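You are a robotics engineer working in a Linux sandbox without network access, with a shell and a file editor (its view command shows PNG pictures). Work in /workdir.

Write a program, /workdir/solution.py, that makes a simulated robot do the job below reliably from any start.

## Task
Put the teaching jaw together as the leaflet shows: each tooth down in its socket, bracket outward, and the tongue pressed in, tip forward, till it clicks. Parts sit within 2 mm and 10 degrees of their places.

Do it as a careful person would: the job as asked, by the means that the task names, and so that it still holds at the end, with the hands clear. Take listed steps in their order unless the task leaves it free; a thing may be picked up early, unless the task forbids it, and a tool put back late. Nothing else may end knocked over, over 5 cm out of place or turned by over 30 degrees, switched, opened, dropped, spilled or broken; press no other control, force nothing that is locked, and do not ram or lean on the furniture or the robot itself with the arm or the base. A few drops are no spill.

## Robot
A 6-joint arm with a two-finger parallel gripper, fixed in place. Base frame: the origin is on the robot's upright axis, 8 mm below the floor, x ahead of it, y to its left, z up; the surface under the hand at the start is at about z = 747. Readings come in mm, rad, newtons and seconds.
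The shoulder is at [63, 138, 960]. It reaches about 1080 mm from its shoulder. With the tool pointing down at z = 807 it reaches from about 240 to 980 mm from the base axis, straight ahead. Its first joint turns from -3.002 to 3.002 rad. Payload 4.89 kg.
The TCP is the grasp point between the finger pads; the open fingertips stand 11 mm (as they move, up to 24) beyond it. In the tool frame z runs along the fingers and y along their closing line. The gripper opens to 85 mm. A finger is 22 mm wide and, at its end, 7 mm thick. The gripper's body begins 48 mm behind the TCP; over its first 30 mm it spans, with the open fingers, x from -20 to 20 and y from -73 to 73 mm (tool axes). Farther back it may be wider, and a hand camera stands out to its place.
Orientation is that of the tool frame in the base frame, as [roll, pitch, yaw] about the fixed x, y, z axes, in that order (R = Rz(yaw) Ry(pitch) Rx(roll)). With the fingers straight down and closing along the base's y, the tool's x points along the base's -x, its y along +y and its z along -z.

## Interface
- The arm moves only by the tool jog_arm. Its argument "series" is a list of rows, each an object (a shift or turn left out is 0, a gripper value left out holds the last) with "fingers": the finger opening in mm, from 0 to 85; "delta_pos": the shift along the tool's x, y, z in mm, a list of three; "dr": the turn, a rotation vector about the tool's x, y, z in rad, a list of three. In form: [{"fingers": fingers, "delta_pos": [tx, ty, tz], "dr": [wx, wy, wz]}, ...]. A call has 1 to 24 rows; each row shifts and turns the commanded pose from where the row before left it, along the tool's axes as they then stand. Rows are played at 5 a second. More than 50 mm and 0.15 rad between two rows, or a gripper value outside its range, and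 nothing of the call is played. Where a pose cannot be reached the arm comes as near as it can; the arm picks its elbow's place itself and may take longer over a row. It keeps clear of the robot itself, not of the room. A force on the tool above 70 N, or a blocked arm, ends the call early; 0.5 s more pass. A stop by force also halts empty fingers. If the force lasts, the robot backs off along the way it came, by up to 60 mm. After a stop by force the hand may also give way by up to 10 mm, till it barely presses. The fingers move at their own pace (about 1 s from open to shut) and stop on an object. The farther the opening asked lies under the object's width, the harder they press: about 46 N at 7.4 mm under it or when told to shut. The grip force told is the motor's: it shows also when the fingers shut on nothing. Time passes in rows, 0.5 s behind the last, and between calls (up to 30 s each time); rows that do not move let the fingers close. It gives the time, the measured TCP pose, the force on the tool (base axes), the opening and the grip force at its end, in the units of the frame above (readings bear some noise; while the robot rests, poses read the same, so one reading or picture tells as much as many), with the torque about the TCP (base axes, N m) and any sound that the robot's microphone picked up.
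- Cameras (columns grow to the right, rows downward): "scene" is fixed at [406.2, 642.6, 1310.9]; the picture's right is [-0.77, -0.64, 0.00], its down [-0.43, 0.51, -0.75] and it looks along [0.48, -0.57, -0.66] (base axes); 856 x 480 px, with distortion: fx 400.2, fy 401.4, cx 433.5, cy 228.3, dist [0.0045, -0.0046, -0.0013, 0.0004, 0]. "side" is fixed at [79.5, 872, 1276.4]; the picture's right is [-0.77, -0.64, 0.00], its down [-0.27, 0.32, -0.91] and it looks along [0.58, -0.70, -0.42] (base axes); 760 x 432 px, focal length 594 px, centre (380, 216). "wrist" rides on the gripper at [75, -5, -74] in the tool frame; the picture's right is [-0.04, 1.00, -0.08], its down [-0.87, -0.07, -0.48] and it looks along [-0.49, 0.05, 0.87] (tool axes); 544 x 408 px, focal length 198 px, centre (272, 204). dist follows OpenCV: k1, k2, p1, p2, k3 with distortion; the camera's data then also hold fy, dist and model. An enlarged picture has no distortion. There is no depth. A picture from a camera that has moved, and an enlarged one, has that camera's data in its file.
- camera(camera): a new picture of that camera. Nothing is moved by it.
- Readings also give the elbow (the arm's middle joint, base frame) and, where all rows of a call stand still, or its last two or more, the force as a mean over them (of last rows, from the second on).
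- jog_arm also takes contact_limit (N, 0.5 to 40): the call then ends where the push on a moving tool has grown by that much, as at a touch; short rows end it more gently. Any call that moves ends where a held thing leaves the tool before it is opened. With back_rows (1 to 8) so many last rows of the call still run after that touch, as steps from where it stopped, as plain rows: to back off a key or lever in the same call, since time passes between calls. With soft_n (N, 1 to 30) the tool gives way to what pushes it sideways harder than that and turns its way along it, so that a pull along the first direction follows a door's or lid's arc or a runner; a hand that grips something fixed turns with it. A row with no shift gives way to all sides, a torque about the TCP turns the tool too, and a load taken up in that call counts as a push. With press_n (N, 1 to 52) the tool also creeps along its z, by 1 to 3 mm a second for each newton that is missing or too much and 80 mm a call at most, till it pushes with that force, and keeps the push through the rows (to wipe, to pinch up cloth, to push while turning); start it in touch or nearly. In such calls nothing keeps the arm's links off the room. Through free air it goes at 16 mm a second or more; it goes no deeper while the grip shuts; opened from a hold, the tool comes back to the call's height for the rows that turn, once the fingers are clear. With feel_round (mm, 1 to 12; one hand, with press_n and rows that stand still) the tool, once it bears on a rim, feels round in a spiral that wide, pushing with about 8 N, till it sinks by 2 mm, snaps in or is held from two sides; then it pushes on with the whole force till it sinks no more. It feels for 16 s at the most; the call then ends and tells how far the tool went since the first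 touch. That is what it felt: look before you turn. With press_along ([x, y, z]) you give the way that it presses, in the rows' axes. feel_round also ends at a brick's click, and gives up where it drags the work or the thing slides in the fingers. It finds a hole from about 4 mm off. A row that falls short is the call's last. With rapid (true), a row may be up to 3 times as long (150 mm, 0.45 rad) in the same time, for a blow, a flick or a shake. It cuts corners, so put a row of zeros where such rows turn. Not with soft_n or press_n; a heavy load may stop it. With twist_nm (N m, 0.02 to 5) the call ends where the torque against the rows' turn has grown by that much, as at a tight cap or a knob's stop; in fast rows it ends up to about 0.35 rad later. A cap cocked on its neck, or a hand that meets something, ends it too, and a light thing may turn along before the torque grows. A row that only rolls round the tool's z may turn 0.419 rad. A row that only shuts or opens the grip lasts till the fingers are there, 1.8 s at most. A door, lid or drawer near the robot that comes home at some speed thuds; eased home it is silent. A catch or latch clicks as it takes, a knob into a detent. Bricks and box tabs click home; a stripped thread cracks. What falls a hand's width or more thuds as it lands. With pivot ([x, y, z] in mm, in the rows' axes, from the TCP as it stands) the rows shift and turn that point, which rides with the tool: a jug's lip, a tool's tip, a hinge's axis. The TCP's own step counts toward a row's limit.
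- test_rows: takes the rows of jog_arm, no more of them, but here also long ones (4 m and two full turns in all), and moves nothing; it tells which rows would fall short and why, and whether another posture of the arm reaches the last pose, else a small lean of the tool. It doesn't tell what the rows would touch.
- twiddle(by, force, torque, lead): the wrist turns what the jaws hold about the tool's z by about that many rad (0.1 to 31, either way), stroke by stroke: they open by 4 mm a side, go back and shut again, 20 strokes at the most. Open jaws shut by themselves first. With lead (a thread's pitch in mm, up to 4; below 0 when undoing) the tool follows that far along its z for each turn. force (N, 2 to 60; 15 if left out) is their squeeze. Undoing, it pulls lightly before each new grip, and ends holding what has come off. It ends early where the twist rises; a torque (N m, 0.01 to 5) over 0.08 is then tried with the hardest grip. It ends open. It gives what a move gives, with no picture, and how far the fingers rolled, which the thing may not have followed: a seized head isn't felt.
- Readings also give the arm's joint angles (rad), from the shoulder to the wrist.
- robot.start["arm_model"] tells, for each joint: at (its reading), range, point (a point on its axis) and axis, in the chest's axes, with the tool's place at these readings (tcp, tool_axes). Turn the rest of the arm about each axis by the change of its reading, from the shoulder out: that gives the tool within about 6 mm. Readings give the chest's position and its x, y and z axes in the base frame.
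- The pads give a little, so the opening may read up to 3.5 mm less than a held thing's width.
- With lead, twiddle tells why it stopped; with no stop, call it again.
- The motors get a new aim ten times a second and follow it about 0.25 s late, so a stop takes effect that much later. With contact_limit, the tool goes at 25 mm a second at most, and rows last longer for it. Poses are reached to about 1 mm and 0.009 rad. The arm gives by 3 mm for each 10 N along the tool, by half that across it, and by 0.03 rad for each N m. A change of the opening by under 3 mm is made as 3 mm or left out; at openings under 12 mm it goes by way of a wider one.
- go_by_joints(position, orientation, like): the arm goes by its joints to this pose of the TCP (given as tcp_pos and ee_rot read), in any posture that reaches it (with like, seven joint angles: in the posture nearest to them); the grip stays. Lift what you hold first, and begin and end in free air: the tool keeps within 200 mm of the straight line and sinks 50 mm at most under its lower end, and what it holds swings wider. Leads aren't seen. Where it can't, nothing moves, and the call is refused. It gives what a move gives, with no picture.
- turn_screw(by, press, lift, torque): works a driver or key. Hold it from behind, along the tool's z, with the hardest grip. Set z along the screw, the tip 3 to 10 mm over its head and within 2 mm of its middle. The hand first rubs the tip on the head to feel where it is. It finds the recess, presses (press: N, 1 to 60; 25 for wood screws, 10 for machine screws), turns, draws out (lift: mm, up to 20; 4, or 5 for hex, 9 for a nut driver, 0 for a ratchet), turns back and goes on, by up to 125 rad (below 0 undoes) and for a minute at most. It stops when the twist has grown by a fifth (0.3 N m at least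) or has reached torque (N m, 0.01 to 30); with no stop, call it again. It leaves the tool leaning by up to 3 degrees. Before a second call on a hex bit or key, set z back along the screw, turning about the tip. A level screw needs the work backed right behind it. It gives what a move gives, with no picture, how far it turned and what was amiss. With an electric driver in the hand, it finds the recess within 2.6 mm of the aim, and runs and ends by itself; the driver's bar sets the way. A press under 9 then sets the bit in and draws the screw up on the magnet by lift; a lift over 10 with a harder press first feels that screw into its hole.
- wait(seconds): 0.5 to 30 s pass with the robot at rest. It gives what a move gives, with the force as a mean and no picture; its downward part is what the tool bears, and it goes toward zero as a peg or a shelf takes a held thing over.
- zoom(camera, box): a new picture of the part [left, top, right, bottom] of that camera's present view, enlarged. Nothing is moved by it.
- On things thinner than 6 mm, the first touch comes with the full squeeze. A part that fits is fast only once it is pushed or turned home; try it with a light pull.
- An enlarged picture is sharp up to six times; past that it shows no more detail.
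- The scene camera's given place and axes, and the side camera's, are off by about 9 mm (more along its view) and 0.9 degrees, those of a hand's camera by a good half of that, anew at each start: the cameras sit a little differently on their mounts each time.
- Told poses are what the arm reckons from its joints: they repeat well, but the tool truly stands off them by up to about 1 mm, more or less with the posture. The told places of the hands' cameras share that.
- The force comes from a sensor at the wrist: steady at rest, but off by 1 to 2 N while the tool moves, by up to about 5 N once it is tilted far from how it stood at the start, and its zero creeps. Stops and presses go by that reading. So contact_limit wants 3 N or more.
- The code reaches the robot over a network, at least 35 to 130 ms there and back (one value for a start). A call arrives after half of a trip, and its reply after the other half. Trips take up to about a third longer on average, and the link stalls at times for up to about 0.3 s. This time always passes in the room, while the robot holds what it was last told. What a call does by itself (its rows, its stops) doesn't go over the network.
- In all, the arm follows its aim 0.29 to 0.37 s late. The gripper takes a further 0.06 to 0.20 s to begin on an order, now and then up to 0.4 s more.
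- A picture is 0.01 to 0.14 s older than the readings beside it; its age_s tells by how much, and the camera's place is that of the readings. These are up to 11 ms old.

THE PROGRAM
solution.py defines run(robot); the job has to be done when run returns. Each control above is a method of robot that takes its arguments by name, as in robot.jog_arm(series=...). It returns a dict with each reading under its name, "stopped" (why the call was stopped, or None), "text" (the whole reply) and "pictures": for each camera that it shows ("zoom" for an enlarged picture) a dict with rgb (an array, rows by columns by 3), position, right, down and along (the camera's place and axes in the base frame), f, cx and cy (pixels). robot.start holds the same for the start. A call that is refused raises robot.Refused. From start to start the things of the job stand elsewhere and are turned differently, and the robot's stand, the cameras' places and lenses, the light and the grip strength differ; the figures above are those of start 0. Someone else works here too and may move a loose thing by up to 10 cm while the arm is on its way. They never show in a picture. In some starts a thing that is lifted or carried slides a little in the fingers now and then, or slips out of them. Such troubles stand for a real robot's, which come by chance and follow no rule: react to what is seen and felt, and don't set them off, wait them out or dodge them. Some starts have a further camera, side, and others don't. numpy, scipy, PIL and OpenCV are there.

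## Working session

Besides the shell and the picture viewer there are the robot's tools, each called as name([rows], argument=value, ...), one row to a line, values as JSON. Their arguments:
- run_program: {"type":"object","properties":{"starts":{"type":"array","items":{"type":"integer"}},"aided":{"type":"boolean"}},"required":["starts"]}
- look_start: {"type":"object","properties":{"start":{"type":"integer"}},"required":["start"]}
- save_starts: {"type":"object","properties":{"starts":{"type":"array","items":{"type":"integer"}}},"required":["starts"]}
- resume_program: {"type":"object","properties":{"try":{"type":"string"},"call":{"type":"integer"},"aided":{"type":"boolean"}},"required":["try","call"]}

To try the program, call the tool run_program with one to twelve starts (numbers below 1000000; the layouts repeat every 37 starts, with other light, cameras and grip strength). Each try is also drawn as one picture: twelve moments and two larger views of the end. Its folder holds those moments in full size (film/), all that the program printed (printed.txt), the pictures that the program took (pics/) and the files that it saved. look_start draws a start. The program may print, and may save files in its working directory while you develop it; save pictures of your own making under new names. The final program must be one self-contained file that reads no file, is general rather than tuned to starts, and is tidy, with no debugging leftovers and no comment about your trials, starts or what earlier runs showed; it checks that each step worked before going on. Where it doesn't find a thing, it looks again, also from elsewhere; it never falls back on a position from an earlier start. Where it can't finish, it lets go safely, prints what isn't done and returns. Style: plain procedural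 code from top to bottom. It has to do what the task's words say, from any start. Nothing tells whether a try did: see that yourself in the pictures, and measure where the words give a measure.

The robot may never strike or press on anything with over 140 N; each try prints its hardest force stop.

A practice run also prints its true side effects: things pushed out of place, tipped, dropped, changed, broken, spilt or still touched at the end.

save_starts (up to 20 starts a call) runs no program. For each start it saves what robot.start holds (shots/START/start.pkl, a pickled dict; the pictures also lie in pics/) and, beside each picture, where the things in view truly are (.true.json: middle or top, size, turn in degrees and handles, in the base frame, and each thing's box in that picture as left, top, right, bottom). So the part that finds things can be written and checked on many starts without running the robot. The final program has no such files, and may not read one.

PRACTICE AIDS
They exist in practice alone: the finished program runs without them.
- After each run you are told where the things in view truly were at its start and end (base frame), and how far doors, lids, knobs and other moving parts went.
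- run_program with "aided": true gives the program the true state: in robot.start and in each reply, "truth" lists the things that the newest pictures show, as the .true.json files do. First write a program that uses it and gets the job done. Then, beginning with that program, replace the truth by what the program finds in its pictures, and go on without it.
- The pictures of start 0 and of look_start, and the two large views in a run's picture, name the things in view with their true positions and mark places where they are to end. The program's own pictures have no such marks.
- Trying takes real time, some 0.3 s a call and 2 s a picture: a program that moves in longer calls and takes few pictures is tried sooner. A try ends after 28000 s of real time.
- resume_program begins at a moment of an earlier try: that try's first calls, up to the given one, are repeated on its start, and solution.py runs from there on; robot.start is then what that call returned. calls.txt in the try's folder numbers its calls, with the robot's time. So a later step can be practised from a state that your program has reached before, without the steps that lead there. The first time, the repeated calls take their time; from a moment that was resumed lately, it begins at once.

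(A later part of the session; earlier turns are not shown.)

```bash
cd /workdir && sed -n 620,1150p solution.py
```

```text
        seen = [rim_edges(pic, match_jaw(pic, T, search, 1)[1], reach)
                for pic, T in zip(pics, poses(x)[1])]
        x = least_squares(misfit, x, max_nfev=12).x
    T = poses(x)[0]
    if not all(jaw_shows(pic, T, 0.3 if calibrate else 0.2) for pic in pics):
        S.mount = mount
        return False
    S.jaw, S.size = pose(T[:3, :3] / T[2, 2], T[:3, 3]), S.size * T[2, 2]
    S.table = S.jaw[2, 3] - JAW_HEIGHT * S.size
    for part in S.parts:
        part.T = part.T if part.seat is None else seat_pose(part.seat)
    return True


def spot_jaw(pic):
    """The middle of the largest pink patch at the jaw's height, if it is as large as the jaw."""
    xs, ys = np.arange(250, 1100, 5), np.arange(-800, 900, 5)
    cells = grid(xs, ys, [S.table + 40]).reshape(len(xs), len(ys), 3)
    pink = redness(pic) * ((pic.hue - typical_hue(pic)) @ [1, 1.5] > 0)
    share = cv2.GaussianBlur(np.nan_to_num(sample(pink, project(pic, cells))), (0, 0), 11)
    return cells.reshape(-1, 3)[share.argmax()] if share.max() > 0.4 else None


def fit_leaflet(pics, guesses):
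    """Fits the leaflet's stand (x, y, turn, size) to its edges and its nine red drawings."""
    panels = grid([0], [-130, 0, 130], [45, 122, 205])[:, None]
    pairs = [[np.vstack(panels + oval(a, b, 2, 8)[:, [2, 0, 1]]) for a, b in ((17, 11), (48, 37))],
             [np.vstack([np.vstack([grid([0], np.arange(-180, 181, 40), [d]),
                                    grid([0], [d - 200, 200 - d], [15, 35, 240, 270])])
                         for d in way * np.array([1.5, 3, 7])]) for way in (1, -1)]]
    colours = [[redness(pic), ramp((pic.hue - typical_hue(pic)) @ np.float32([1, -1]), 0, 0.15)]
               + 0 * pic.light for pic in pics]

    def frames(v):
        return pose(rot_z(v[:, 2] / 200) @ rot_y(LEAFLET_LEAN), v[:, :3] * [1, 1, 0] + S.table * UP)

    def contrast(v):
        T, total = frames(v), -((v[:, 3] - 200) / 80) ** 2
        T[:, :3, :3] *= v[:, 3, None, None] / 200
        for k, pair in enumerate(pairs):
            a, b = (np.array([sample(colour[k], project(pic, apply(T, points)))
                              for pic, colour in zip(pics, colours)]) for points in pair)
            total += np.nansum(a - b, (0, 2)) / np.maximum(np.isfinite(a - b).sum((0, 2)), 60)
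        return total

    first = guesses[contrast(guesses).argmax()]
    for spread in (8, -5, 2):
        simplex = first + spread * np.eye(5, 4, -1)
        best = minimize(lambda v: -contrast(v[None])[0], first, method="Nelder-Mead",
                        options={"initial_simplex": simplex, "xatol": 0.2})
        first = best.x
    if best.fun < -0.6:
        S.leaflet = Record(fit=first, T=frames(first[None])[0], size=first[3] / 200)
    return best.fun < -0.6


def find_jaw():
    """Finds the jaw and the leaflet; the first time it also calibrates the camera."""
    first = S.jaw is None
    stands = grid(np.arange(20, 420, 9), np.arange(-300, 300, 16), np.arange(-105, 106, 15), [200])
    for out in map(flat, (0.4, 0.1, 0.7, -0.3, 1.1, -0.8)):
        spot = spot_jaw(look(760 * out + (S.table + 40) * UP, 400, UP - 0.7 * out, 500))
        if spot is not None:
            spot = spot_jaw(look(spot, 230, distance=480))
        if spot is None:
            continue
        S.fronts = [look(spot + [220, 0, 40], 330, [-0.9, 0, 1], 520, roll) for roll in (-1.3, 1.3)]
        if not fit_leaflet(S.fronts, stands + [*spot[:2], 0, 0]):
            continue
        spot[2] = S.table + JAW_HEIGHT * S.size
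        pics = [look(spot, 125, distance=330)]
        contrast, jaw = match_jaw(pics[0], moved(np.eye(4), spot), 36, 3, np.arange(0, 6.28, 0.07),
                                  (0.88, 0.94, 1, 1.06, 1.12) if first else (1,))
        if contrast < 0.22:
            continue
        jaw = match_jaw(pics[0], jaw, 3, 1, np.arange(-4, 5) / 100,
                        np.arange(96, 105) / 100 if first else (1,))[1]
        views = [([0, 0.7, 1], 190, 1.2), ([-0.7, 0, 1], 200, 0), ([0, -0.7, 1], 190, -1.2),
                 ([0.4, -0.2, 1], 200, -2.2), ([0, 0.7, 1], 220, -1.2)]
        pics += [look(jaw[:3, 3], 115, *view) for view in views[:5 * first]]
        if fit_jaw(pics, jaw, first):
            return
    raise Setback("the jaw and its leaflet are nowhere to be seen")


# ---------------------------------------------------------------- a map of the table

MAP_SHAPE = (900, 1200)  # cells of 1 mm along x and y


def cells_of(points):
    """Rows and columns of the map."""
    at = np.round(points[..., :2] - S.corner[:2]).astype(int)
    return at[..., 0].clip(0, MAP_SHAPE[0] - 1), at[..., 1].clip(0, MAP_SHAPE[1] - 1)


def on_map(points):
    return (points - S.corner)[:, 1::-1]


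def height_at(heights, points):
    return S.table + heights[cells_of(points)]


def height_map(parts):
    """How high the racks, the jaw and these parts stand over each cell of the table."""
    heights = np.zeros(MAP_SHAPE, np.float32)
    for rack in S.racks:
        fill_hull(heights, on_map(rack), RACK_HEIGHT * S.size)
    for outline in (arch(28, 31.6, 94, -41), arch(22, 27, 85, -30), arch(19, 24, 83, -12),
                    arch(16, 21, 81, 0), arch(-17, -22, 81, -MOUTH_DEPTH)):
        fill_hull(heights, on_map(outline), outline[0, 2] - S.table)
    for part in parts:
        skin, own = apply(part.T, S.models[part.kind].skin), np.zeros_like(heights)
        for z in np.arange(skin[:, 2].max(), skin[:, 2].min(), -2)[::-1]:
            fill_hull(own, on_map(skin[skin[:, 2] > z - 2]), z - S.table)
        np.maximum(heights, own, out=heights)
    return heights


def room_map(parts):
    """For levels 2 mm apart: how far each cell is from whatever reaches that level."""
    heights = height_map(parts)
    levels = np.arange(1, min(heights.max(), 130) + 2.5, 2)
    return np.array([cv2.convertScaleAbs(cv2.distanceTransform(
        (heights < z).astype(np.uint8), cv2.DIST_L2, 5).clip(0, 100), alpha=2) for z in levels])


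def clearance(room, Ts, opening):
    """The gap that is left beside the hand and the arm at each pose; below 0 they collide."""
    gaps, within = np.full(len(Ts), -1.0), reachable(Ts)
    if within.any():
        centres, radii = arm_balls(Ts[within], np.broadcast_to(opening, len(Ts))[within])
        over = centres[..., 2] - radii - S.table
        level = ((over - 1.5) // 2).astype(int).clip(0, len(room) - 1)
        beside = room[(level, *cells_of(centres))] / 2 - 0.5 - 1.1 * radii
        gap = np.minimum(beside.min(1), leaflet_gap(centres, 1.2 * radii) - 2)
        gaps[within] = np.where((over - 0.15 * radii).min(1) > 0.3, gap, -1)
    return gaps


def from_above(pics, masks, height):
    """What each picture's mask shows at that height over each cell of the map."""
    cells = grid(*map(range, MAP_SHAPE), [height]).reshape(*MAP_SHAPE, 3) + S.corner
    return [sample(mask.astype(np.float32), project(pic, cells)) for pic, mask in zip(pics, masks)]


def map_bare_table(pics):
    """Notes where the table is bare, as far as these pictures show it."""
    masks = [(norm(cv2.blur(pic.hue, (5, 5)) - S.table_hue) < 0.15) - 0.55 + 0 * pic.light
             for pic in pics]
    votes = np.nansum(from_above(pics, masks, 0), 0)
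    S.bare = np.where(votes == 0, S.bare, votes > 0)


def rack_coloured(hues):
    red, blue = np.moveaxis(hues - S.table_hue, -1, 0)
    return np.maximum(blue, 0) - red > 0.32


def map_racks(pics):
    """Finds the racks: blue or green blocks of the right size."""
    masks, top = [], RACK_HEIGHT * S.size
    for pic in pics:
        mask = rack_coloured(pic.hue).astype(np.uint8)
        cv2.drawContours(mask, contours(mask), -1, 1, -1)
        hidden = cv2.dilate(redness(pic).round(), None, iterations=2) > mask
        masks.append(np.where(hidden | np.isnan(pic.light), np.nan, mask - 0.5))
    votes = np.nan_to_num(from_above(pics, masks, top - 3) + from_above(pics, masks, 2))
    solid = (votes.clip(0, 1).sum(0) + 4 * votes.clip(-1, 0).sum(0) > 0).astype(np.uint8)
    disc = cv2.getStructuringElement(cv2.MORPH_ELLIPSE, (21, 21))
    for outline in contours(cv2.morphologyEx(solid, cv2.MORPH_OPEN, disc)):
        box = cv2.minAreaRect(outline)
        square = cv2.contourArea(cv2.convexHull(outline)) > 0.85 * np.prod(box[1])
        if square and 90 < min(box[1]) < 175 and 170 < max(box[1]) < 300:
            rack = np.c_[cv2.boxPoints(box)[:, ::-1], [top] * 4] + S.corner
            S.racks = [old for old in S.racks if norm(old.mean(0) - rack.mean(0)) > 130] + [rack]


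def learn_colours(pics):
    """Takes this light's colours from the racks and the teeth in them."""
    blues, whites = [], []
    for rack in S.racks:
        hues = np.vstack([pic.hue[covered(pic, [rack], 0) & np.isfinite(pic.light)]
                          for pic in pics])
        red = hues[:, 0] - S.table_hue[0]
        blues.append(np.percentile(hues[rack_coloured(hues), 1], 80))
        whites += list(hues[(red > 0.03) & (red < 0.25)])
    S.white = S.table_hue + [0.1, -0.12]
    if len(whites) > 500:  # glare and the rack's colour only ever make a crown look bluer
        S.white = np.percentile(whites, [50, 15], 0).diagonal() + [0, 0.012]
    S.rack_blue = max(blues, default=S.white[1] + 0.5) - S.white[1]


# ---------------------------------------------------------------- measuring parts

def rate_tongue(pic, red, blue):
    """Rates each pixel as tongue, which is more vivid than the gum and may differ in tint."""
    flesh, vivid = ramp(red, 0.2, 0.4), red + 0.52 * pic.light
    pic.tint = np.expm1(blue) / np.expm1(red).clip(0.1) + 0 * vivid
    mouth = covered(pic, [gum_hull()]) & (red > 0.3) & np.isfinite(vivid)
    if mouth.any() and not S.held:
        vivid, tint = vivid[mouth] - np.percentile(vivid[mouth], 35), pic.tint[mouth]
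        odds = ramp(vivid, 0.05, 0.21)
        if S.tongue_tint is not None:
            odds += 10 * (abs(tint - np.median(tint[vivid <= 0])) - abs(tint - S.tongue_tint))
        flesh[mouth] *= ramp(odds, 0.25, 0.75)
    return flesh


def classify(pic):
    """Rates each pixel as crown, root, bracket and tongue."""
    red, blue = np.moveaxis(pic.hue - S.white, -1, 0)
    on_rack = covered(pic, [rack - 0.04 * (rack - rack.mean(0)) for rack in S.racks], 0)
    cool = np.where(on_rack, -0.8, np.subtract(*(S.table_hue - S.white)))
    ivory = (ramp(red - blue, 0.75 * cool, 0.35 * cool) * ramp(red, -0.3, -0.15)
             * ramp(red + 0.3 * np.minimum(blue, 0), 0.2, 0.1) * ramp(pic.light, 3.5, 3.9))
    yellow = ramp(blue + 0.6 * np.maximum(red, 0), -0.05, -0.12)
    bracket, glow = ramp(blue, 0.3, 0.5) * ramp(red, 0.5, 0.3), pic.light + blue
    blue_rack = (blue - red > 0.55) & (blue > S.rack_blue - 0.15) & np.isfinite(glow)
    if blue_rack.mean() > 0.05:
        bracket *= ramp(blue - S.rack_blue, 0.05, 0.17)
        bracket *= ramp(glow - np.median(glow[blue_rack]), -0.3, -0.1)
    flesh = rate_tongue(pic, red, blue)
    pic.rated = np.dstack([ivory * (1 - yellow), ivory * yellow, bracket, flesh]).astype(np.float32)
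    pic.rated[np.isnan(pic.light)] = np.nan
    pic.maps = pic.rated
    pic.shades = np.dstack([pic.light, 1.5 * red, 2.5 * blue]).astype(np.float32)


def blank(pic, parts):
    """Blanks the pixels that these parts, the jaw's foot and the leaflet account for."""
    foot = np.vstack([arch(29, 33, 96, z) for z in (-JAW_HEIGHT, -40)])
    side = np.array([(-2, 204, -2), (-2, 204, 290), (180, 204, 105)])
    stand = apply(S.leaflet.T, np.vstack([side, side * [1, -1, 1]]) * S.leaflet.size)
    known = covered(pic, [bare_skin(part.kind, part.T)[::3] for part in parts], 4)
    known |= covered(pic, [foot, stand]) & ~covered(pic, [gum_hull()], 0)
    pic.maps = np.where(known[..., None], np.nan, pic.rated)


def sunk(kind, T):
    """Whether a part at this pose has its root in a hole."""
    tip = apply(T, -S.models[kind].depth * UP)
    return T[2, 2] > 0.8 and height_at(S.ground, tip) > max(tip[2] + 8, S.table + 20)


def outlines(pic, kind, T):
    """The colour, corners and corner pixels of each piece of a part, from far to near."""
    pieces, eye = S.models[kind].pieces, apply(inv(T), camera_of(pic)[:3, 3])
    order = [CROWN] if sunk(kind, T) else [ROOT, CROWN] if eye[2] > 0 else [CROWN, ROOT]
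    if BRACKET in pieces:
        order.insert(2 if eye[1] < pieces[BRACKET][0, 1] + 0.1 * norm(eye) else 0, BRACKET)
    found = []
    for piece in order:
        points = apply(T, pieces[piece])
        pixels = project(pic, points)
        hull = cv2.convexHull(pixels.astype(np.float32), returnPoints=False)[:, 0]
        found.append((FLESH if kind == "tongue" else piece, points[hull], pixels[hull]))
    return found


def edges(pic, kind, T, reach):
    """Seeks the part's edges within reach of its outline.

    Gives points of the outline, their outward directions, how far out the edge is, and weights.
    """
    camera = camera_of(pic)
    pixel = ((T[:3, 3] - camera[:3, 3]) @ camera[:3, 2]) / pic.f
    probes = np.zeros((0, 8))
    for colour, points, pixels in outlines(pic, kind, T):
        corners = np.column_stack([points, pixels])
        sides = np.roll(corners, -1, 0) - corners
        lengths, count = norm(sides[:, 3:]), (40, 28, 12, 60)[colour]
        ends, normals = np.cumsum(lengths), unit(sides[:, [4, 3]] * [1, -1])
        at = (np.arange(count) + 0.5) / count * ends[-1]
        i = np.searchsorted(ends, at)
        spots = corners[i] + sides[i] * (1 - (ends[i] - at) / lengths[i])[:, None]
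        outside = (probes[:, 3:5] @ normals.T - np.sum(pixels * normals, 1)).max(1) > 0.3 / pixel
        probes = np.vstack([probes[outside], np.c_[spots, normals[i], [colour] * count]])
    points, pixels, normals = probes[:, :3], probes[:, 3:5], probes[:, 5:7]
    step = max(reach / pixel / 12, 0.3)
    rays = pixels[:, None] + step * np.arange(-17, 18)[:, None] * normals[:, None]
    own = sample(pic.maps, rays)[np.arange(len(probes)), :, probes[:, 7].astype(int)]
    runs = np.lib.stride_tricks.sliding_window_view(own, 5, 1).mean(-1)
    inside, outside = runs[:, :25], runs[:, 6:]
    shades, gap = sample(pic.shades, rays), int(np.clip(round(0.8 / step), 1, 3))
    change = norm(shades[:, 5 + gap:30 + gap] - shades[:, 5 - gap:30 - gap])
    merit = np.nan_to_num(0.6 * (inside - outside) + change / (change + 0.2) * (1 + inside) / 2
                          - 0.12 * np.linspace(-1, 1, 25) ** 2)
    weights = ramp(merit.max(1), 0.1, 0.6) * np.isfinite(own[:, 11:24]).all(1)
    seen = apply(inv(camera), points)
    outward = np.c_[normals, -np.sum(normals * seen[:, :2], 1) / seen[:, 2]] @ camera[:3, :3].T
    return points, outward, (merit.argmax(1) - 12) * step * seen[:, 2] / pic.f, weights


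def fit(pics, kind, T, slack=(5, 5, 3, 0.5, 0.5, 0.5), axes=np.eye(3), reaches=(6, 4, 2.5, 1.5, 1)):
    """Moves a part's pose till its outlines lie on the edges in the pictures.

    slack tells how freely it may shift along the axes and turn about them.
    """
    spring = np.kron(np.eye(2), axes.T) / np.array(slack)[:, None]
    spring, total = spring.T @ spring, np.zeros(6)
    for reach in reaches:
        points, outward, off, weights = map(np.concatenate, zip(*[edges(pic, kind, T, reach)
                                                                  for pic in pics]))
        middle = apply(T, S.models[kind].middle)
        A, change = np.c_[outward, np.cross(points - middle, outward)], np.zeros(6)
        for soft in (0.8, 0.4, 0.25):
            w = weights / (1 + ((off - A @ change) / (soft * reach)) ** 2) / (0.3 * reach) ** 2
            change = np.linalg.solve(w * A.T @ A + spring, w * A.T @ off - spring @ total)
        total += change
        R = rot(change[3:])
        T = pose(R, middle + change[:3] - R @ middle) @ T
    return T


def agreement(pics, kind, T):
    """How well the part's colours at this pose overlap those in the pictures, from 0 to 1."""
    shared, either = 0, 100
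    for pic in pics:
        pieces = outlines(pic, kind, T)
        pixels = np.vstack([piece[2] for piece in pieces])
        step = np.ptp(pixels, axis=0).max() / 50
        corner, drawn = pixels.min(0) - 7 * step, np.full((64, 64), 9, np.uint8)
        for colour, _, pixels in pieces:
            fill_hull(drawn, (pixels - corner) / step, colour)
        maps = sample(pic.maps, corner + step * np.mgrid[:64, :64].T)
        near = (cv2.erode(drawn, np.ones((9, 9))) < 9) & np.isfinite(maps[..., 0])
        either += 0.2 * np.sum(drawn[~near] < 9)
        maps, drawn = maps[near], drawn[near]
        for colour in S.models[kind].colours:
            weight, fill = (2, 0.7) if colour == BRACKET else (1, 1)
            own = drawn == colour
            shared += weight * maps[own, colour].sum()
            either += weight * (fill * own.sum() + maps[~own, colour].sum())
    return shared / either


def presence(pic, part):
    blank(pic, other_than(part))
    return agreement([pic], part.kind, part.T)


def rests(kind, T):
    """1 for a pose that bears on the table, a rack or the jaw; less if it floats or sinks."""
    points = bare_skin(kind, T)
    gap = (points[:, 2] - height_at(S.ground, points)).min()
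    if kind != "tongue" and not sunk(kind, T):  # a lying tooth may dip into a hole
        gap = max(gap, min(points[:, 2].min() - S.table, 0))
    return 1 - 0.2 * ramp(abs(gap), 2, 10)


def bulk(pics, spot, colours, radius):
    """The middle and volume of the lump near the spot that has these colours in all pictures."""
    span = np.linspace(-2.5, 2.5, 31) * radius
    cells = spot + grid(span, span, span).reshape(31, 31, 31, 3)
    seen = np.array([sample(pic.maps, project(pic, cells))[..., colours].sum(-1) for pic in pics])
    solid = np.nan_to_num(seen, nan=0.5).min(0) * np.nan_to_num(seen).max(0)
    solid *= cells[..., 2] > height_at(S.ground, cells)
    nearness = np.exp(-(norm(cells - spot) / (2.5 * radius)) ** 2)
    middle = cells.reshape(-1, 3)[(gaussian_filter(solid, 2) * nearness).argmax()]
    for _ in range(3):
        weights = (solid + 1e-6) * (norm(cells - middle) < radius)
        middle = np.tensordot(weights, cells, 3) / weights.sum()
    return middle, weights.sum() * (span[1] - span[0]) ** 3


def best_fit(pics, kind, middle, turns, count):
    """The part fitted from those turns about its middle that suit the pictures best."""
    Ts = sorted((pose(R, middle - R @ S.models[kind].middle) for R in turns),
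                key=lambda T: -agreement(pics, kind, T))
    Ts = [fit(pics, kind, T) for T in Ts[:count]]
    parts = [Record(kind=kind, T=T, seat=None,
                    score=agreement(pics, kind, T) * rests(kind, T)) for T in Ts]
    return max(parts, key=lambda part: part.score)


def identify(pics, spot, kinds):
    """Which of these kinds of part is at the spot, and how it lies; None if none is."""
    tongue = kinds == ["tongue"]
    whole, volume = bulk(pics, spot, [FLESH], 50) if tongue else bulk(pics, spot, [CROWN, ROOT], 20)
    if volume < 500:
        return None
    rolls = spins = rot_z(np.arange(12) * np.pi / 6)
    if tongue:
        likely = [(whole, [UP])]
        spins = np.vstack([rot_y(np.arange(12) * np.pi / 6) @ flip for flip in rolls[::6]])
    else:
        crown, (root, volume) = bulk(pics, whole, [CROWN], 20)[0], bulk(pics, whole, [ROOT], 18)
        likely = [(crown, [UP])] + [(crown, [unit(crown - root)])] * int(volume > 150)
    tried = []
    for guesses in (likely, [(whole, unit(grid(*[[-1, 0.01, 1]] * 3)))]):
        for middle, axes in guesses:
            turns = np.vstack([swing(UP, axis) @ rolls for axis in axes])
            found = sorted((best_fit(pics, kind, middle, turns, 1 + min(len(axes), 6))
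                            for kind in kinds), key=lambda part: -part.score)
            tried += found + [best_fit(pics, part.kind, middle_of(part), part.T[:3, :3] @ spins,
                                       12 if tongue else 3) for part in found[:2]]
        best = max(tried, key=lambda part: part.score + 0.04 * bool(lack(part.kind))
                   - 0.08 * (len(likely) > 1 and sunk(part.kind, part.T)))
        if best.score > (0.9 if tongue else 0.7):
            break
    pale_floor = ramp(np.nanmean([pic.maps[..., CROWN] for pic in pics]), 0.15, 0.3)
    return best if best.score > max(0.66 - 0.04 * S.surveys, 0.52 + 0.12 * pale_floor) else None


def close_looks(spot, others, sides, half):
    hiding = height_map(others)
    pics = [look(spot, half, side, hiding=hiding) for side in sides]
    for pic in pics:
        classify(pic)
        blank(pic, others)
    return pics


def unexplained(pics, colours, least):
    """Where patches in these colours, of at least that many square mm, are no known part."""
    spots = []
    for pic in pics:
        blank(pic, S.parts)
        mask = (np.nan_to_num(pic.maps[..., colours]).sum(-1) > 0.5).astype(np.uint8)
        mask = cv2.morphologyEx(mask, cv2.MORPH_OPEN, np.ones((5, 5)))
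        mask[[0, -1]], mask[:, [0, -1]] = 1, 1
        cv2.floodFill(mask, None, (0, 0), 0)
        _, _, stats, middles = cv2.connectedComponentsWithStats(mask)
        depths = np.arange(100, 900, 2)
        for area, pixel in zip(stats[1:, 4], middles[1:]):
            ray = apply(camera_of(pic), np.outer(depths, [*(pixel - pic.centre) / pic.f, 1]))
            hit = np.argmax(ray[:, 2] < height_at(S.ground, ray) + 12)
            area, out = area * (depths[hit] / pic.f) ** 2, norm((ray[hit] - S.shoulder)[:2])
            if hit and least < area < 40 * least and 300 < out < 1150:
                spots.append((area, ray[hit]))
    spots.sort(key=lambda found: (found[0] < 4 * least, found[1][1]))
    return [spot for _, spot in spots]


def lack(kind):
    """How many more parts of this kind the jaw takes than are known."""
    return sum(seat.kind == kind for seat in SEATS) - sum(part.kind == kind for part in S.parts)


def measure(spot, kinds):
    """Takes a close look round the spot and notes the part that is there."""
    sides = [UP + 0.65 * flat(heading(spot) + turn + 0.5 * np.sin(2.4 * (S.surveys - 1)))
             for turn in (-1.1, np.pi, 1.1)]
    part = identify(close_looks(spot, S.parts, sides, S.models[kinds[0]].view + 3), spot, kinds)
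    if part and all(norm(middle_of(part) - middle_of(other)) > 10 for other in S.parts):
        S.parts.append(part)
        if lack(part.kind) < 0:
            S.parts = other_than(min(loose(part.kind), key=lambda other: other.score))
        return part
    return None


def survey():
    """Looks over the table, each time from other places, and measures the parts not known yet."""
    askew = min(S.surveys, 1) * flat(2.4 * S.surveys)
    S.surveys += 1
    around = [(-140, 330), (150, 330), (150, 20), (-140, 20), (-140, -290), (150, -290)]
    pics = [look(np.r_[S.jaw[:2, 3] + offset, S.table] + 40 * askew, 215, UP + 0.3 * askew, 430)
            for offset in around]
    fit_leaflet(S.fronts + pics, S.leaflet.fit + grid(*[np.arange(-18, 19, 3)] * 3, [-8, 0, 8]))
    S.table_hue = np.median([typical_hue(pic) for pic in pics], 0)
    map_bare_table(pics)
    map_racks(pics)
    if S.white is None:
        learn_colours(pics)
    S.ground = height_map([])
    for pic in pics:
        classify(pic)
    for part in loose():
        if max(presence(pic, part) for pic in pics) < 0.35:
            S.parts = other_than(part)
    for kinds, colours, least in ((["tongue"], [FLESH], 900), (list(KIT)[:-1], [CROWN, ROOT], 60)):
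        visited = [np.zeros(3)]
        while any(map(lack, kinds)) and len(visited) < 30:
            spots = [spot for spot in unexplained(pics, colours, least)
                     if norm(np.array(visited) - spot).min() > 20]
            if not spots:
                break
            visited.append(spots[0])
            measure(spots[0], [kind for kind in kinds if empty_seats(kind)])


# ---------------------------------------------------------------- planning

REGRASP_COST = 8.0
RAKING_REACH = 1054.0  # how far out the fingers still get behind a lying part with ease
GYRATION = 22.0  # how far from its middle a lying part bears on the table


def pinch(points, firm):
    """The width, its middle and a cost for each set of points, given from the fingertips.

    Only the first `firm` points, those of the crown, give a good hold.
    """
    beyond = np.maximum(abs(points[..., 0]) - 11, abs(points[..., 2] + 18) - 18)
    sides = np.array([points[..., 1], -points[..., 1]])
    inner, held, outer = (np.where(beyond < margin, sides, -99) for margin in (-3.5, -0.5, 2.5))
    ends = held.max(-1)
    width = ends.sum(0)
    touch = np.exp((held - ends[..., None]).clip(-9, 0) / 0.4)
    spots = np.einsum("snp,npk->snk", touch / touch.sum(-1, keepdims=True), points[..., ::2])
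    skew = norm(spots[0] - spots[1]) / np.maximum(width, 1)
    wedge, brink = (outer.max(-1).sum(0) - width) / 6, (width - inner.max(-1).sum(0)) / 6
    holds = (skew < 0.45) & (wedge < 0.4) & (brink < 1) & (width > 9) & (width < 76)
    cost = (20 * skew ** 2 + 10 * wedge + 6 * np.minimum(brink, 0.6)
            + 25 * ramp(width - held[..., :firm].max(-1).sum(0), 0, 2))
    return width, (ends[0] - ends[1]) / 2, np.where(holds, cost, np.inf)


def grasps(part):
    """Tool poses that hold the part, its widths there, and costs.

    The closing line is level, but it also follows a tongue that lies aslant.
    """
    skin, crown = bare_skin(part.kind, part.T), apply(part.T, S.models[part.kind].crown)
    tongue, axis, centre = part.kind == "tongue", part.T[:3, 2], middle_of(part)
    pitch, lift, aside = grid(np.linspace(-1.14, 1.14, 13), [1.3, 2.5, 5, 8, 10, 12, 16, 35],
                              [-30, -22, -14, -7, -3, 0, 3, 7, 14, 22, 30]).T
    slants = [0, 0.7, 1] if tongue and 0.6 < axis[2] < 0.98 else [0]
    found = []
    for slant, yaw in grid(slants, np.arange(-2, 3) / 8 if tongue else np.arange(18) * np.pi / 18):
        base = swing(UP, UP + slant * (axis - UP))
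        foot = centre + base[:, 2] * ((crown - centre) @ base[:, 2]).min()
        yaw += heading(part.T[:3, 1 if tongue or abs(axis[2]) > 0.7 else 2] @ base)
        R = base @ rot_z(yaw) @ rot_y(pitch) @ DOWN
        tips = (foot + np.outer(aside - 7 * np.sin(pitch), base @ flat(yaw))
                + np.outer(lift + 9.7 * abs(np.sin(pitch)), base[:, 2]))
        width, middle, cost = pinch((skin - tips[:, None]) @ R, len(crown))
        x, y, z = abs(R[0, :, 1] @ part.T[:3, :3])
```

```bash
cd /workdir && sed -n 1150,1720p solution.py
```

```text
        x, y, z = abs(R[0, :, 1] @ part.T[:3, :3])
        cost += 1.5 * pitch ** 2 + 0.06 * abs(aside)
        if tongue:
            cost += 30 * y + 15 * min(x, z)
        else:
            cost += 3 * np.arccos(min(max(x, y), 1)) + 0.5 * x + 12 * ramp(z, 0.42, 0.7)
        Ts = pose(R, tips + middle[:, None] * R[..., 1] - tip_reach(width - 3)[:, None] * R[..., 2])
        good = np.isfinite(cost)
        for flip in (np.eye(4), np.diag([-1, -1, 1, 1])):
            found.append((Ts[good] @ flip, width[good], cost[good]))
    return map(np.concatenate, zip(*found))


def tightness(gap):
    return np.where(gap < 0, np.inf, np.interp(gap, [0, 1, 2, 5], [12, 3, 1, 0]))


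def mistrust(Ts):
    """A cost for tool poses like those that have failed."""
    return sum(4 * ramp(norm(Ts[..., :3, 3] - T[:3, 3]), 12, 0) * (Ts[..., :3, 1] @ T[:3, 1]) ** 8
               for T in S.failed)


def insertions(kind, in_hand, width, room):
    """Where a part may be let go over its seats (seat, height), and the costs for each hold."""
    heights = [0] if kind == "tongue" else S.size * np.array([5, 9, 13, 17, 21])
    options = [(seat, height) for seat in empty_seats(kind) for height in heights]
    costs = []
    for seat, height in options:
        Ts = moved(seat_pose(seat), height * UP) @ inv(in_hand)
        gap = np.minimum(clearance(room, Ts, width - 1), clearance(room, Ts, width + 6))
        gap[~reachable(moved(Ts, (40 - height) * UP))] = -1
        costs.append(tightness(gap) + 5 * (1 + Ts[:, 2, 2]) + (height / 12) ** 2)
    return options, np.array(costs)


def best_grasp(part):
    """The grasp that has room at the part and, if it can be, at the part's seat too."""
    room = room_map(S.parts)
    Ts, width, cost = grasps(part)
    cost[~reachable(moved(Ts, 15 * UP))] = np.inf
    spares = np.array([5.5, 8, 14])
    tight = np.array([tightness(clearance(room, Ts, width + spare)) for spare in spares])
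    cost += tight.min(0) + 3 * ramp((Ts @ S.eye)[:, 2, 3] - S.table, 70, 30)
    cost += mistrust(Ts)
    order = np.argsort(cost)[:np.isfinite(cost).sum()]
    best = None
    for batch in (order[i:i + 200] for i in range(0, len(order), 200)):
        if best and cost[batch[0]] > best.cost:
            break
        onward = insertions(part.kind, inv(Ts[batch]) @ part.T, width[batch], room)[1].min(0)
        inverted = ramp(Ts[batch, :3, 2] @ part.T[:3, 2], 0.3, 1)
        total = cost[batch] + np.minimum(onward, REGRASP_COST * (1 + S.regrasps + 2 * inverted))
        i = batch[total.argmin()]
        if not best or total.min() < best.cost:
            best = Record(T=Ts[i], width=width[i], cost=total.min(), risk=cost[i],
                          opening=width[i] + spares[tight[:, i].argmin()])
    return best


def touches(point):
    """Tool poses that set the shut fingers' lowest edge level on the point, and their costs."""
    yaw, lean, roll = grid(joints_for(pose(DOWN, [point]))[0, 0] + np.arange(24) * np.pi / 12,
                           [0, 0.15, 0.3, 0.4, 0.5, 0.56, 0.62, *np.arange(0.66, 0.95, 0.02)],
                           np.arange(4) * np.pi / 2).T
    R = rot_z(yaw) @ rot_y(lean) @ rot_z(roll) @ DOWN
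    edge = tip_reach(0) * UP - np.sign(R[:, 2].round(3)) * [10, 7, 0]
    Ts = pose(R, point - np.einsum("nij,nj->ni", R, edge))
    good = reachable(Ts) & reachable(moved(Ts, 12 * UP))
    return Ts[good], (10 * lean + 0.1 * abs(joints_for(Ts)[:, 5]))[good]


def finger_ends(Ts):
    return apply(Ts, grid([-11, -4, 4, 11], [-8, -3, 3, 8], tip_reach(0) - np.array([0, 4, 9])))


def pushes(aim, room, heights):
    """Ways for the shut fingers to go through the aim, from beside the lump that is there."""
    found, (poses, effort) = [], touches(aim)
    for way in map(flat, np.arange(0, 6.2, 0.26) if len(poses) else []):
        cost = 0.2 * effort + 2 * abs(way @ poses[:, :3, :2]).min(1)
        Ts, cost = poses[np.argsort(cost)[:150]], np.sort(cost)[:150]
        tips, backs = finger_ends(Ts) + 2 * UP, np.arange(50, 0, -1)
        hits = [(height_at(heights, tips - back * way) > tips[..., 2]).any(1) for back in backs]
        Ts = moved(Ts, -np.outer(backs[np.argmax(hits, 0)] + 1.5, way))
        Ts, cost = Ts[np.any(hits, 0)], cost[np.any(hits, 0)]
        for length in (0, 12, 18, 26, 40, 62):
            tight = tightness(clearance(room, moved(Ts, length * way), 0))
            Ts, cost = Ts[np.isfinite(tight)], (cost + 0.2 * tight)[np.isfinite(tight)]
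            if length and len(cost):
                found.append(Record(T=Ts[cost.argmin()], shift=length * way, cost=cost.min()))
    return found


def slides(skin, heights, ways, astray):
    """How a lying part moves under each push, if the fingers pass that far to the side."""
    steps = np.array([way.shift / 40 for way in ways])
    tips = finger_ends(moved(np.array([way.T for way in ways]), astray * np.cross(UP, unit(steps))))
    centre, motions = skin.mean(0), np.tile(np.eye(4), (len(ways), 1, 1))
    slopes = np.dstack(np.gradient(gaussian_filter(1.0 * (heights > 0), 4)) + (0 * heights,))
    for k in range(40):
        local = apply(inv(motions), tips + k * steps[:, None])
        inside = height_at(heights, local) > local[..., 2] + 3
        contact = np.average(local, 1, np.dstack([inside + 1e-6] * 3))
        step = np.einsum("ni,nij->nj", steps, motions[:, :3, :3])
        normal = unit(slopes[cells_of(contact)])
        lever = np.cross(UP, contact - centre) / GYRATION
        force = unit(0.4 * normal + unit(step))
        torque = np.sum(lever * force, 1)
        give = np.sum(normal * (force + torque[:, None] * lever), 1).clip(0.5)
        amount = inside.any(1) * np.sum(normal * step, 1).clip(0) / give
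        R = rot_z(amount * torque / GYRATION)
        motions = motions @ pose(R, centre + amount[:, None] * force - R @ centre)
    return motions


def best_push(part):
    """The push that brings a lying part nearest to where it can be grasped; None if none does."""
    room, skin = room_map(other_than(part)), bare_skin(part.kind, part.T)
    heights = np.where(height_map([part]) > S.ground, height_map([part]), 0)
    foot, axis = np.r_[skin.mean(0)[:2], skin[:, 2].min()], flat(heading(part.T[:, 2]))
    ways = [way for along, height in grid([0, 7, -8, 14, 21, -18], [3, 7, 10])
            for way in pushes(foot + along * axis + height * UP, room, heights)]
    if not ways:
        return None
    Ts, width, cost = grasps(part)
    good = np.argsort(cost)[:900:5]
    level = ((skin[:, 2] - S.table) // 2 + 1).astype(int).clip(0, len(room) - 1)

    def trouble(motion):
        gaps = room[(level, *cells_of(apply(motion, skin)))] / 2
        risks = cost[good] + tightness(clearance(room, motion @ Ts[good], width[good] + 8))
        beyond = norm((apply(motion, foot) - S.shoulder)[:2]) - RAKING_REACH
        return (-4 * np.log(np.exp(-risks / 4).sum() + 0.05) + 100 * np.mean(gaps == 0)
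                + 12 * ramp(gaps.min(), 32, 0) + 0.8 * max(beyond, 0))

    havens = np.array([shift for shift in grid(*[np.arange(-120, 121, 15)] * 2, [0])
                       if trouble(moved(np.eye(4), shift)) < 2] + [(S.shoulder - foot) * [1, 1, 0]])
    for astray in (-2.5, 2.5):
        for way, motion in zip(ways, slides(skin, heights, ways, astray)):
            shift = apply(motion, foot) - foot
            way.cost += (trouble(motion) + 0.2 * max(norm(havens - shift).min(), 10)
                         + 4 * ramp(norm(shift), 8, 0))
    return min(ways, key=lambda way: way.cost + 2 * mistrust(way.T))


def best_shove(part):
    """A push that moves the rack in front of a part some 3 cm off; None if there is none."""
    spot, heights, room = middle_of(part), height_map(S.parts), room_map(S.parts)
    for rack in S.racks:
        for a, b in zip(rack, np.roll(rack, 1, 0)):
            wall, outward = (a + b) / 2, unit(a + b - 2 * rack.mean(0))
            lane = 2 * rack.mean(0) - np.linspace(a, b) - np.arange(5, 40)[:, None, None] * outward
            if (0 < (spot - wall) @ outward < 60 and norm(spot - wall) < norm(a - wall) + 50
                    and outward @ unit(spot) > 0.2 and not heights[cells_of(lane)].any()):
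                Ts, cost = map(np.concatenate, zip(*[
                    touches(wall + aside * unit(a - b) + 20 * outward - 15 * UP)
                    for aside in (0, 20, -20, 40, -40)]))
                cost += tightness(clearance(room, Ts, 0)) + 0.1 * norm(Ts[:, :3, 3] - wall)
                if np.isfinite(cost).any():
                    return Record(T=Ts[cost.argmin()], shift=-44 * outward)
    return None


def free_place():
    """A place on the bare table near the jaw, well within reach."""
    centre = S.corner + [*np.divide(MAP_SHAPE, 2), 0]
    bare = S.bare & (height_map(other_than(S.held)) == 0)
    space = cv2.distanceTransform(bare.astype(np.uint8), cv2.DIST_L2, 5)
    spots = centre + grid(np.arange(-240, 60, 5), np.arange(-250, 251, 5), [0])
    merit = (np.minimum(space[cells_of(spots)], 95) - 0.05 * norm(spots - centre)
             - 0.3 * np.maximum(abs(norm((spots - S.shoulder)[:, :2]) - 570) - 90, 0))
    return spots[merit.argmax()]


def resting_pose(part):
    """A tool pose that sets the held part on the table, ready for a better grasp."""
    spot = free_place()
    yaw, pitch, roll = grid(np.arange(0, 6.2, 0.2), np.linspace(-1.33, 1.33, 29),
                            np.linspace(-0.9, 0.9, 13) if part.kind == "tongue" else [0]).T
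    Ts = pose(rot_z(yaw) @ rot_x(roll) @ rot_y(pitch) @ DOWN, spot)
    skin = apply(Ts @ S.in_hand, S.models[part.kind].skin[::5])
    fingers = arm_balls(Ts, S.opening + 10)[0][:, :2 * len(FINGER), 2].min(1)
    Ts = moved(Ts, spot - np.c_[skin.mean(1)[:, :2], np.minimum(skin[..., 2].min(1), fingers - 1)])
    axis = (Ts @ S.in_hand)[:, :3, 2]
    cost = tightness(clearance(room_map(other_than(part)), Ts, S.opening + 12)) + pitch ** 2
    cost += 3 * ramp((Ts @ S.eye)[:, 2, 3] - S.table, 70, 30)
    cost += 3 * ramp(joints_for(Ts)[:, 3], 3, 4.5)
    if part.kind == "tongue":
        cost += 20 * np.arccos(axis[:, 2].clip(-1, 1)) + 5 * abs(roll)
    else:
        cost += 10 * abs(axis[:, 2] - 0.14) + 2 * abs(axis @ flat(heading(spot)))
    if not np.isfinite(cost.min()):
        raise Setback("there is no place to lay a part down")
    return Ts[cost.argmin()]


# ---------------------------------------------------------------- handling the parts

def lower(T, step=4):
    """Goes to the pose, stopping at a touch; tells how much too high the hand ends."""
    glide(T, step, contact_limit=7)
    return S.tool[2, 3] - T[2, 3]


def holding():
    return S.held is not None and S.opening > S.squeeze + 2.5


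def let_go(back=0):
    """Opens the fingers, draws them that far back along themselves, and lifts them."""
    S.held = None
    set_fingers(S.opening + 8)
    glide(raised(moved(S.tool, -back * S.tool[:3, 2]), 40 - back), 8)


def glance(part):
    pic = photo(middle_of(part), S.models[part.kind].view)
    classify(pic)
    return pic


def offset(kind, T, place):
    """How far a part at T is shifted and turned from a place."""
    middle = S.models[kind].middle
    return apply(T, middle) - apply(place, middle), norm(turn_of(T[:3, :3] @ place[:3, :3].T))


def pick(part, grasp):
    """Takes the part and lifts it."""
    S.failed.append(grasp.T)
    hover = raised(grasp.T, max(S.table + 110 - grasp.T[2, 3], 45))
    travel(hover, grasp.opening)
    pic = glance(part)
    blank(pic, other_than(part))
    seen = fit([pic], part.kind, part.T, (2, 2, 0.1, 0.01, 0.01, 0.05))
    shift, turn = offset(part.kind, seen, part.T)
    if agreement([pic], part.kind, seen) < 0.5 or norm(shift) > 2.5 or turn > 0.15:
        S.parts = other_than(part)
        S.busy = again = measure(middle_of(part), [part.kind])
        if not again or norm(middle_of(again) - middle_of(part)) > 12:
            raise Setback(f"the {part.kind} is no longer where it was")
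        part, shift = again, middle_of(again) - middle_of(part)
        if norm(shift) > 2:
            return False
        travel(hover, grasp.opening)
    if part.kind == "tongue" and S.tongue_tint is None:
        S.tongue_tint = np.nanmedian(pic.tint[covered(pic, [bare_skin(part.kind, part.T)], 0)])
    T = moved(grasp.T, shift * [0.5, 0.5, 0])
    if lower(raised(T, 35), 5) > 4 or lower(T) > 2.5:
        raise Setback(f"the hand met something on its way to the {part.kind}")
    S.squeeze = max(grasp.width - 10, 0)
    set_fingers(S.squeeze)
    S.held, S.in_hand = part, inv(grasp.T) @ part.T
    glide(raised(S.tool, 36), 5)
    if not holding():
        raise Setback(f"the fingers missed the {part.kind}")
    S.failed.pop()
    return True


def root_overlap(pic, kind, T):
    """How well the root at this pose overlaps what has its colour, from 0 to 1."""
    pieces, shown = S.models[kind].pieces, pic.maps[..., ROOT]
    root, crown = (covered(pic, [apply(T, p)], 0) for p in (pieces[ROOT], pieces[CROWN][32:]))
    return np.nansum(shown * (root > crown)) / (np.nansum(np.maximum(shown, root > crown)) + 300)


def check_hold(part):
    """Measures how the part sits in the fingers; tells whether that is much as it was.

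    A crown lies in the fingers' shadow, so a tooth is measured by its root.
    """
    pic, model, middle = glance(part), S.models[part.kind], middle_of(part)
    ray = unit(middle - camera_of(pic)[:3, 3])
    aslant = unit(np.cross(ray, S.tool[:3, 1]))
    axes = np.column_stack([ray, np.cross(aslant, ray), aslant])
    if ROOT in model.colours:
        red, blue = np.moveaxis(pic.hue - S.white, -1, 0)
        root = ramp(blue, -0.1, -0.2) * ramp(red + blue, 0.4, 0.25) + 0 * pic.light
        pic.maps[..., ROOT], pic.maps[..., CROWN] = root, 1 - root
        around = np.vstack([model.pieces[ROOT] + d for d in grid(*[[-8, 8]] * 3)])
        pic.maps[~covered(pic, [apply(part.T, around)])] = pic.maps[..., BRACKET] = np.nan
    seen = fit([pic], part.kind, part.T, (0.1, 0.2, 0.6, 0.02, 0.02, 0.005), axes)
    for R in rot(np.outer([0, -0.3, 0.3], ray)) if ROOT in model.colours else []:
        swung = fit([pic], part.kind, pose(R, middle - R @ middle) @ part.T,
                    (0.1, 2, 2, 0.2, 0.02, 0.005), axes)
        if root_overlap(pic, part.kind, swung) > root_overlap(pic, part.kind, seen) + 0.14:
            seen = swung
    shift, turn = offset(part.kind, seen, part.T)
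    part.T, S.in_hand = seen, inv(S.tool) @ seen
    return norm(shift) < 2.5 and turn < 0.12


def check_jaw():
    """Makes sure of where the jaw stands; gives a picture of it."""
    pic = past_load(look(S.jaw[:3, 3], 115, UP, 180 if S.held else 230))
    if not fit_jaw([pic], S.jaw, False):
        if S.held:
            raise Setback("the jaw is no longer where it was")
        find_jaw()
        pic = look(S.jaw[:3, 3], 115, UP, 230)
    S.ground = height_map([])
    return pic


def still_seated():
    """Whether all seated parts still show; those that do not are forgotten."""
    pic = check_jaw()
    classify(pic)
    blank(pic, loose())
    count = len(S.parts)
    for part in [part for part in S.parts if part.seat is not None]:
        core = (bare_skin(part.kind, part.T) + middle_of(part)) / 2
        shown = sample(pic.maps, project(pic, core))[:, S.models[part.kind].colours].sum(1)
        if np.mean(shown < 0.3) > 0.7:
            S.parts = other_than(part)
    return len(S.parts) == count


def jaw_unmoved(seat):
    """Whether the sockets round the seat show where they were."""
    return jaw_shows(past_load(photo(seat_pose(seat)[:3, 3], 90)), S.jaw, 0.17)


def hover_over_seat(part):
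    """Holds the part over the seat with most room; gives the seat and the height to let go at."""
    room = room_map(other_than(part))
    for _ in range(4):
        options, costs = insertions(part.kind, S.in_hand[None], S.opening + 1.5, room)
        if not np.isfinite(costs.min()):
            break
        seat, height = options[costs.argmin()]
        travel(raised(seat_pose(seat) @ inv(S.in_hand), 72))
        if check_hold(part):
            return seat, height
    return None, None


def insert(part):
    """Lowers the held part into a seat of its kind and lets go; gives that seat, or None."""
    depth = S.models[part.kind].depth
    for attempt, sidestep in enumerate((0, 0, 3, -3)):
        seat, height = hover_over_seat(part)
        if seat is not None and (attempt or not jaw_unmoved(seat)):
            check_jaw()
            seat, height = hover_over_seat(part)
        if seat is None:
            break
        T = seat_pose(seat) @ inv(S.in_hand)
        T = moved(T, sidestep * np.cross(T[:3, 1], UP))
        glide(raised(T, 68))
        if lower(moved(T, (depth + 8) * UP), 5) < 3:
            if height + lower(moved(T, height * UP), 2.5) < depth - 4:
                let_go()
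                return seat
        glide(raised(S.tool, 40), 8)
    return None


def lay_down(part):
    """Sets the held part on the table and measures how it has come to rest."""
    map_bare_table([past_load(look(free_place(), 130, UP, 200))])
    T = resting_pose(part)
    travel(raised(T, 85))
    if lower(moved(T, 15 * UP), 5) > 3:
        raise Setback("the hand met something over the table")
    lower(T, 2.5)
    let_go(36)
    S.parts = other_than(part)
    measure(middle_of(part), [part.kind])


def press(part, force):
    """Pushes on the part's top with shut fingers, till it clicks or up to that force."""
    Ts, cost = touches(apply(part.T, S.models[part.kind].top * UP))
    cost += tightness(clearance(room_map(other_than(part)), Ts, 0))
    if not np.isfinite(cost).any():
        raise Setback(f"there is no room to press on the {part.kind}")
    T = Ts[np.argmin(cost + abs(Ts[:, :3, 0] @ part.T[:3, 0]))]
    travel(raised(T, 25), 0)
    idle = S.force[2]
    if lower(moved(T, 5 * UP), 5) < 3:
        lower(moved(T, -11 * UP), 1.5)
    for _ in range(30):
        if S.clicked or S.force[2] - idle > force or S.tool[2, 3] < T[2, 3] - 10:
            break
        glide(moved(S.tool, -1.5 * UP))
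    glide(raised(S.tool, 50), 6)


def push(way, force):
    """Brings the shut fingers down beside a thing and slides it along, with that force at most."""
    travel(raised(way.T, 75), 0)
    if lower(raised(way.T, 25), 5) < 3 and lower(way.T, 2.5) < 6:
        glide(moved(S.tool, way.shift), 4, contact_limit=force)
    glide(raised(S.tool, 45), 8)


def make_room(part):
    """Pushes a lying part into the open, or else a rack away from it; tells whether it could."""
    far = norm((middle_of(part) - S.shoulder)[:2]) > RAKING_REACH
    shove = (far or S.pushes > 3) and not S.shoved and best_shove(part)
    if shove:
        S.shoved = True
        push(shove, 25)
        survey()
        return True
    way = best_push(part)
    if way:
        S.failed.append(way.T)
        push(way, 7)
        S.parts = other_than(part)
        measure(middle_of(part) + 0.6 * way.shift, [part.kind])
    return bool(way)


def inspect(part, seat):
    """Measures a part in or near the seat; tells by how far it misses it."""
    place, model = seat_pose(seat), S.models[part.kind]
    spot, outward = apply(place, model.middle), -place[:3, 1]
    pics = close_looks(spot, other_than(part), [UP + 0.9 * outward, UP - 0.6 * outward], model.view)
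    seen = best_fit(pics, part.kind, spot, place[:3, :3] @ rot_z([0, np.pi]), 2)
    shift, turn = offset(part.kind, seen.T, place)
    part.T = seen.T
    if seen.score < 0.4 or turn > 2.5 * TURN_TOLERANCE:
        return np.inf
    return max(abs(shift[2]), norm(shift) - ARM_ERROR, TOLERANCE * turn / TURN_TOLERANCE)


def settle(part, seat):
    """Checks a part that is in its seat, and presses it home where it needs that."""
    miss = inspect(part, seat)
    if part.kind == "tongue":
        if miss < 6 and not S.clicked:
            press(part, 56)
        home = S.clicked and inspect(part, seat) < 6
    else:
        if TOLERANCE < miss < 12:
            press(part, 12)
            miss = inspect(part, seat)
        home = miss <= TOLERANCE
    if not home:
        raise Setback(f"the {part.kind} did not go home")
    part.seat, part.T = seat, seat_pose(seat)


def seat_under(part):
    """The empty seat in which a loose part already stands, if any."""
    for seat in empty_seats(part.kind):
        shift, turn = offset(part.kind, part.T, seat_pose(seat))
        if norm(shift) < 5 and turn < 1.5 * TURN_TOLERANCE:
            return seat
    return None


def on_jaw(part):
    return norm(middle_of(part) - S.jaw[:3, 3]) < 110 and middle_of(part)[2] > S.table + 30


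def urgency(part):
    """Parts that have fallen on the jaw come first, then those that need room at the seat."""
    failures = sum(norm(T[:3, 3] - middle_of(part)) < 40 for T in S.failed)
    return failures // 3, not on_jaw(part), sunk(part.kind, part.T)


def fetch(part):
    """Takes the part, or else pushes it to where that is easier; tells whether it is held."""
    grasp = best_grasp(part)
    if not grasp or grasp.risk > 8 + 2 * S.pushes:
        S.pushes += 1
        if not sunk(part.kind, part.T) and make_room(part):
            return False
        S.failed.append(part.T)
    if not grasp:
        raise Setback(f"the hand cannot get at a loose {part.kind}")
    return pick(part, grasp)


def fill_seat(kind):
    """Brings one part of this kind into its seat, or else a step nearer to that."""
    due = [part for part in loose() if part.kind == kind or on_jaw(part)]
    if not due:
        raise Setback(f"no loose {kind} was found")
    S.busy = part = min(due, key=urgency)
    seat = seat_under(part)
    if seat is None or S.tried.count(seat) % 3 == 2:
        if not fetch(part):
            return
        S.busy = part = S.held
        S.clicked = False
        seat = insert(part) if part.kind == kind and seat is None else None
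    if seat is None:
        S.regrasps += 1
        lay_down(part)
    else:
        S.tried.append(seat)
        settle(part, seat)
        S.busy, S.regrasps, S.pushes = None, 0, 0
        if not still_seated():
            raise Setback("a part has come out of its seat")


def free_hand():
    """Leaves the hand empty and in free air."""
    try:
        note(S.robot.wait(seconds=1))
        if holding():
            lay_down(S.held)
    except Setback:
        if holding():
            lower(moved(S.tool, (S.table - S.tool[2, 3]) * UP), 5)
            let_go()
    S.held = None
    rise(max(-headroom(S.tool[None])[0], 0) + 10)


# ---------------------------------------------------------------- the job

MOST_STEPS_PER_PART = 20


def wake(robot):
    """Takes the robot's measures from its first readings; the kit's are rough guesses so far."""
    vars(S).update(robot=robot, shoulder=np.zeros(3), mount=np.eye(4), size=0.95, table=742.0,
                   jaw=None, leaflet=None, racks=[], parts=[], white=None, tongue_tint=None,
                   bare=False, held=None, busy=None, clicked=False, shoved=False,
                   surveys=0, regrasps=0, pushes=0, failed=[], tried=[])
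    note(robot.start)
    joints = np.delete(robot.start["joint angles"], 2)
    S.shoulder = S.tool[:3, 3] - tool_at(joints[None])[0, :3, 3]
    S.lens = robot.camera(camera="wrist")["pictures"]["wrist"]
    S.eye = inv(S.tool) @ told_pose(S.lens)


def take_stock():
    """Finds the jaw and every part that is not known yet."""
    S.parts = other_than(S.busy)
    if S.white is None:
        find_jaw()
        S.models = {kind: model_of(**shape) for kind, shape in KIT.items()}
        S.corner = np.r_[S.jaw[:2, 3] - np.divide(MAP_SHAPE, 2), S.table]
    else:
        check_jaw()
    for _ in range(3):
        survey()
        if still_seated() and not any(map(lack, KIT)):
            break


def run(robot):
    troubles = (Setback, robot.Refused, ValueError, IndexError, cv2.error)
    wake(robot)
    stock_known, steps = False, [0] * (len(SEATS) + 1)
    while empty_seats() and max(steps) < MOST_STEPS_PER_PART:
        steps[len(empty_seats())] += 1
        try:
            if not stock_known:
                free_hand()
                take_stock()
            fill_seat(next(kind for kind in KIT if empty_seats(kind)))
            stock_known = True
        except troubles as trouble:
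            print(f"Looking again: {trouble}.")
            stock_known = False
    try:
        free_hand()
    except troubles as trouble:
        print(f"The hand could not be drawn back: {trouble}.")
    left = [SEATS[seat].kind for seat in empty_seats()]
    print("Not in place: " + ", ".join(left) if left else "The jaw is put together.")
```

```bash
cd /workdir && ls runs/038_start1013 runs/038_start1013/film | head -40; cat o11.py; du -sh runs; df -h . | tail -1
```

```text
runs/038_start1013:
calls.txt
film
film.png
pics
printed.txt
solution.py

runs/038_start1013/film:
00_0s.png
01_40s.png
02_82s.png
03_115s.png
04_174s.png
05_250s.png
06_356s.png
07_495s.png
08_683s.png
09_806s.png
10_946s.png
11_1075s.png
from rp import *
import os
ALL=[]
for d in sorted(glob.glob('runs/0*_start*')):
    a=os.path.basename(d); k=int(a[:3])
    if k<25 or not os.path.exists(d+'/log.pkl'): continue
    r=Run('%d_%s'%(k,a.split('start')[1])); r.state(None,False); TR=r.log[-1]['truth']
    if empty_seats() or not TR: continue
    j=[t for t in TR if 'jaw' in t['name']][0]; J=pose(rot_z(np.radians(j['yaw'])),j['centre'])@moved(np.eye(4),np.array([0,1.8,25.9])*S.size)
    P=[];Q=[];Y=[]
    for s in SEATS:
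        sk=S.models[s.kind].skin; c=apply(pose(s.T[:3,:3],S.size*s.T[:3,3]),(sk.min(0)+sk.max(0))/2)
        t=min([t for t in TR if s.kind in t['name']],key=lambda t:norm(t['centre']-apply(J,c))); P.append(c); Q.append(apply(inv(J),t['centre'])); Y.append((np.degrees(wrap(np.radians(t['yaw']-j['yaw'])-heading(s.T[:,0]))),t['tilt']))
    P,Q=np.array(P),np.array(Q)
    x=least_squares(lambda x:(apply(pose(rot_z(x[3]/57.3),x[:3]),P)-Q).ravel(),np.zeros(4)); E=-x.fun.reshape(-1,3)
    ALL.append(np.c_[E,Y]); i=norm(E).argmax()
    print(a,'jaw fit',x.x,'worst seat',i,E[i],'yaw',abs(np.array(Y)[:,0]).max().round(),'tilt',np.array(Y)[:,1].max())
ALL=np.array(ALL); print(ALL.mean(0).T); print(ALL.std(0).T)
8.6G	runs
/dev/vda        252G   11G   71G  13% /
```

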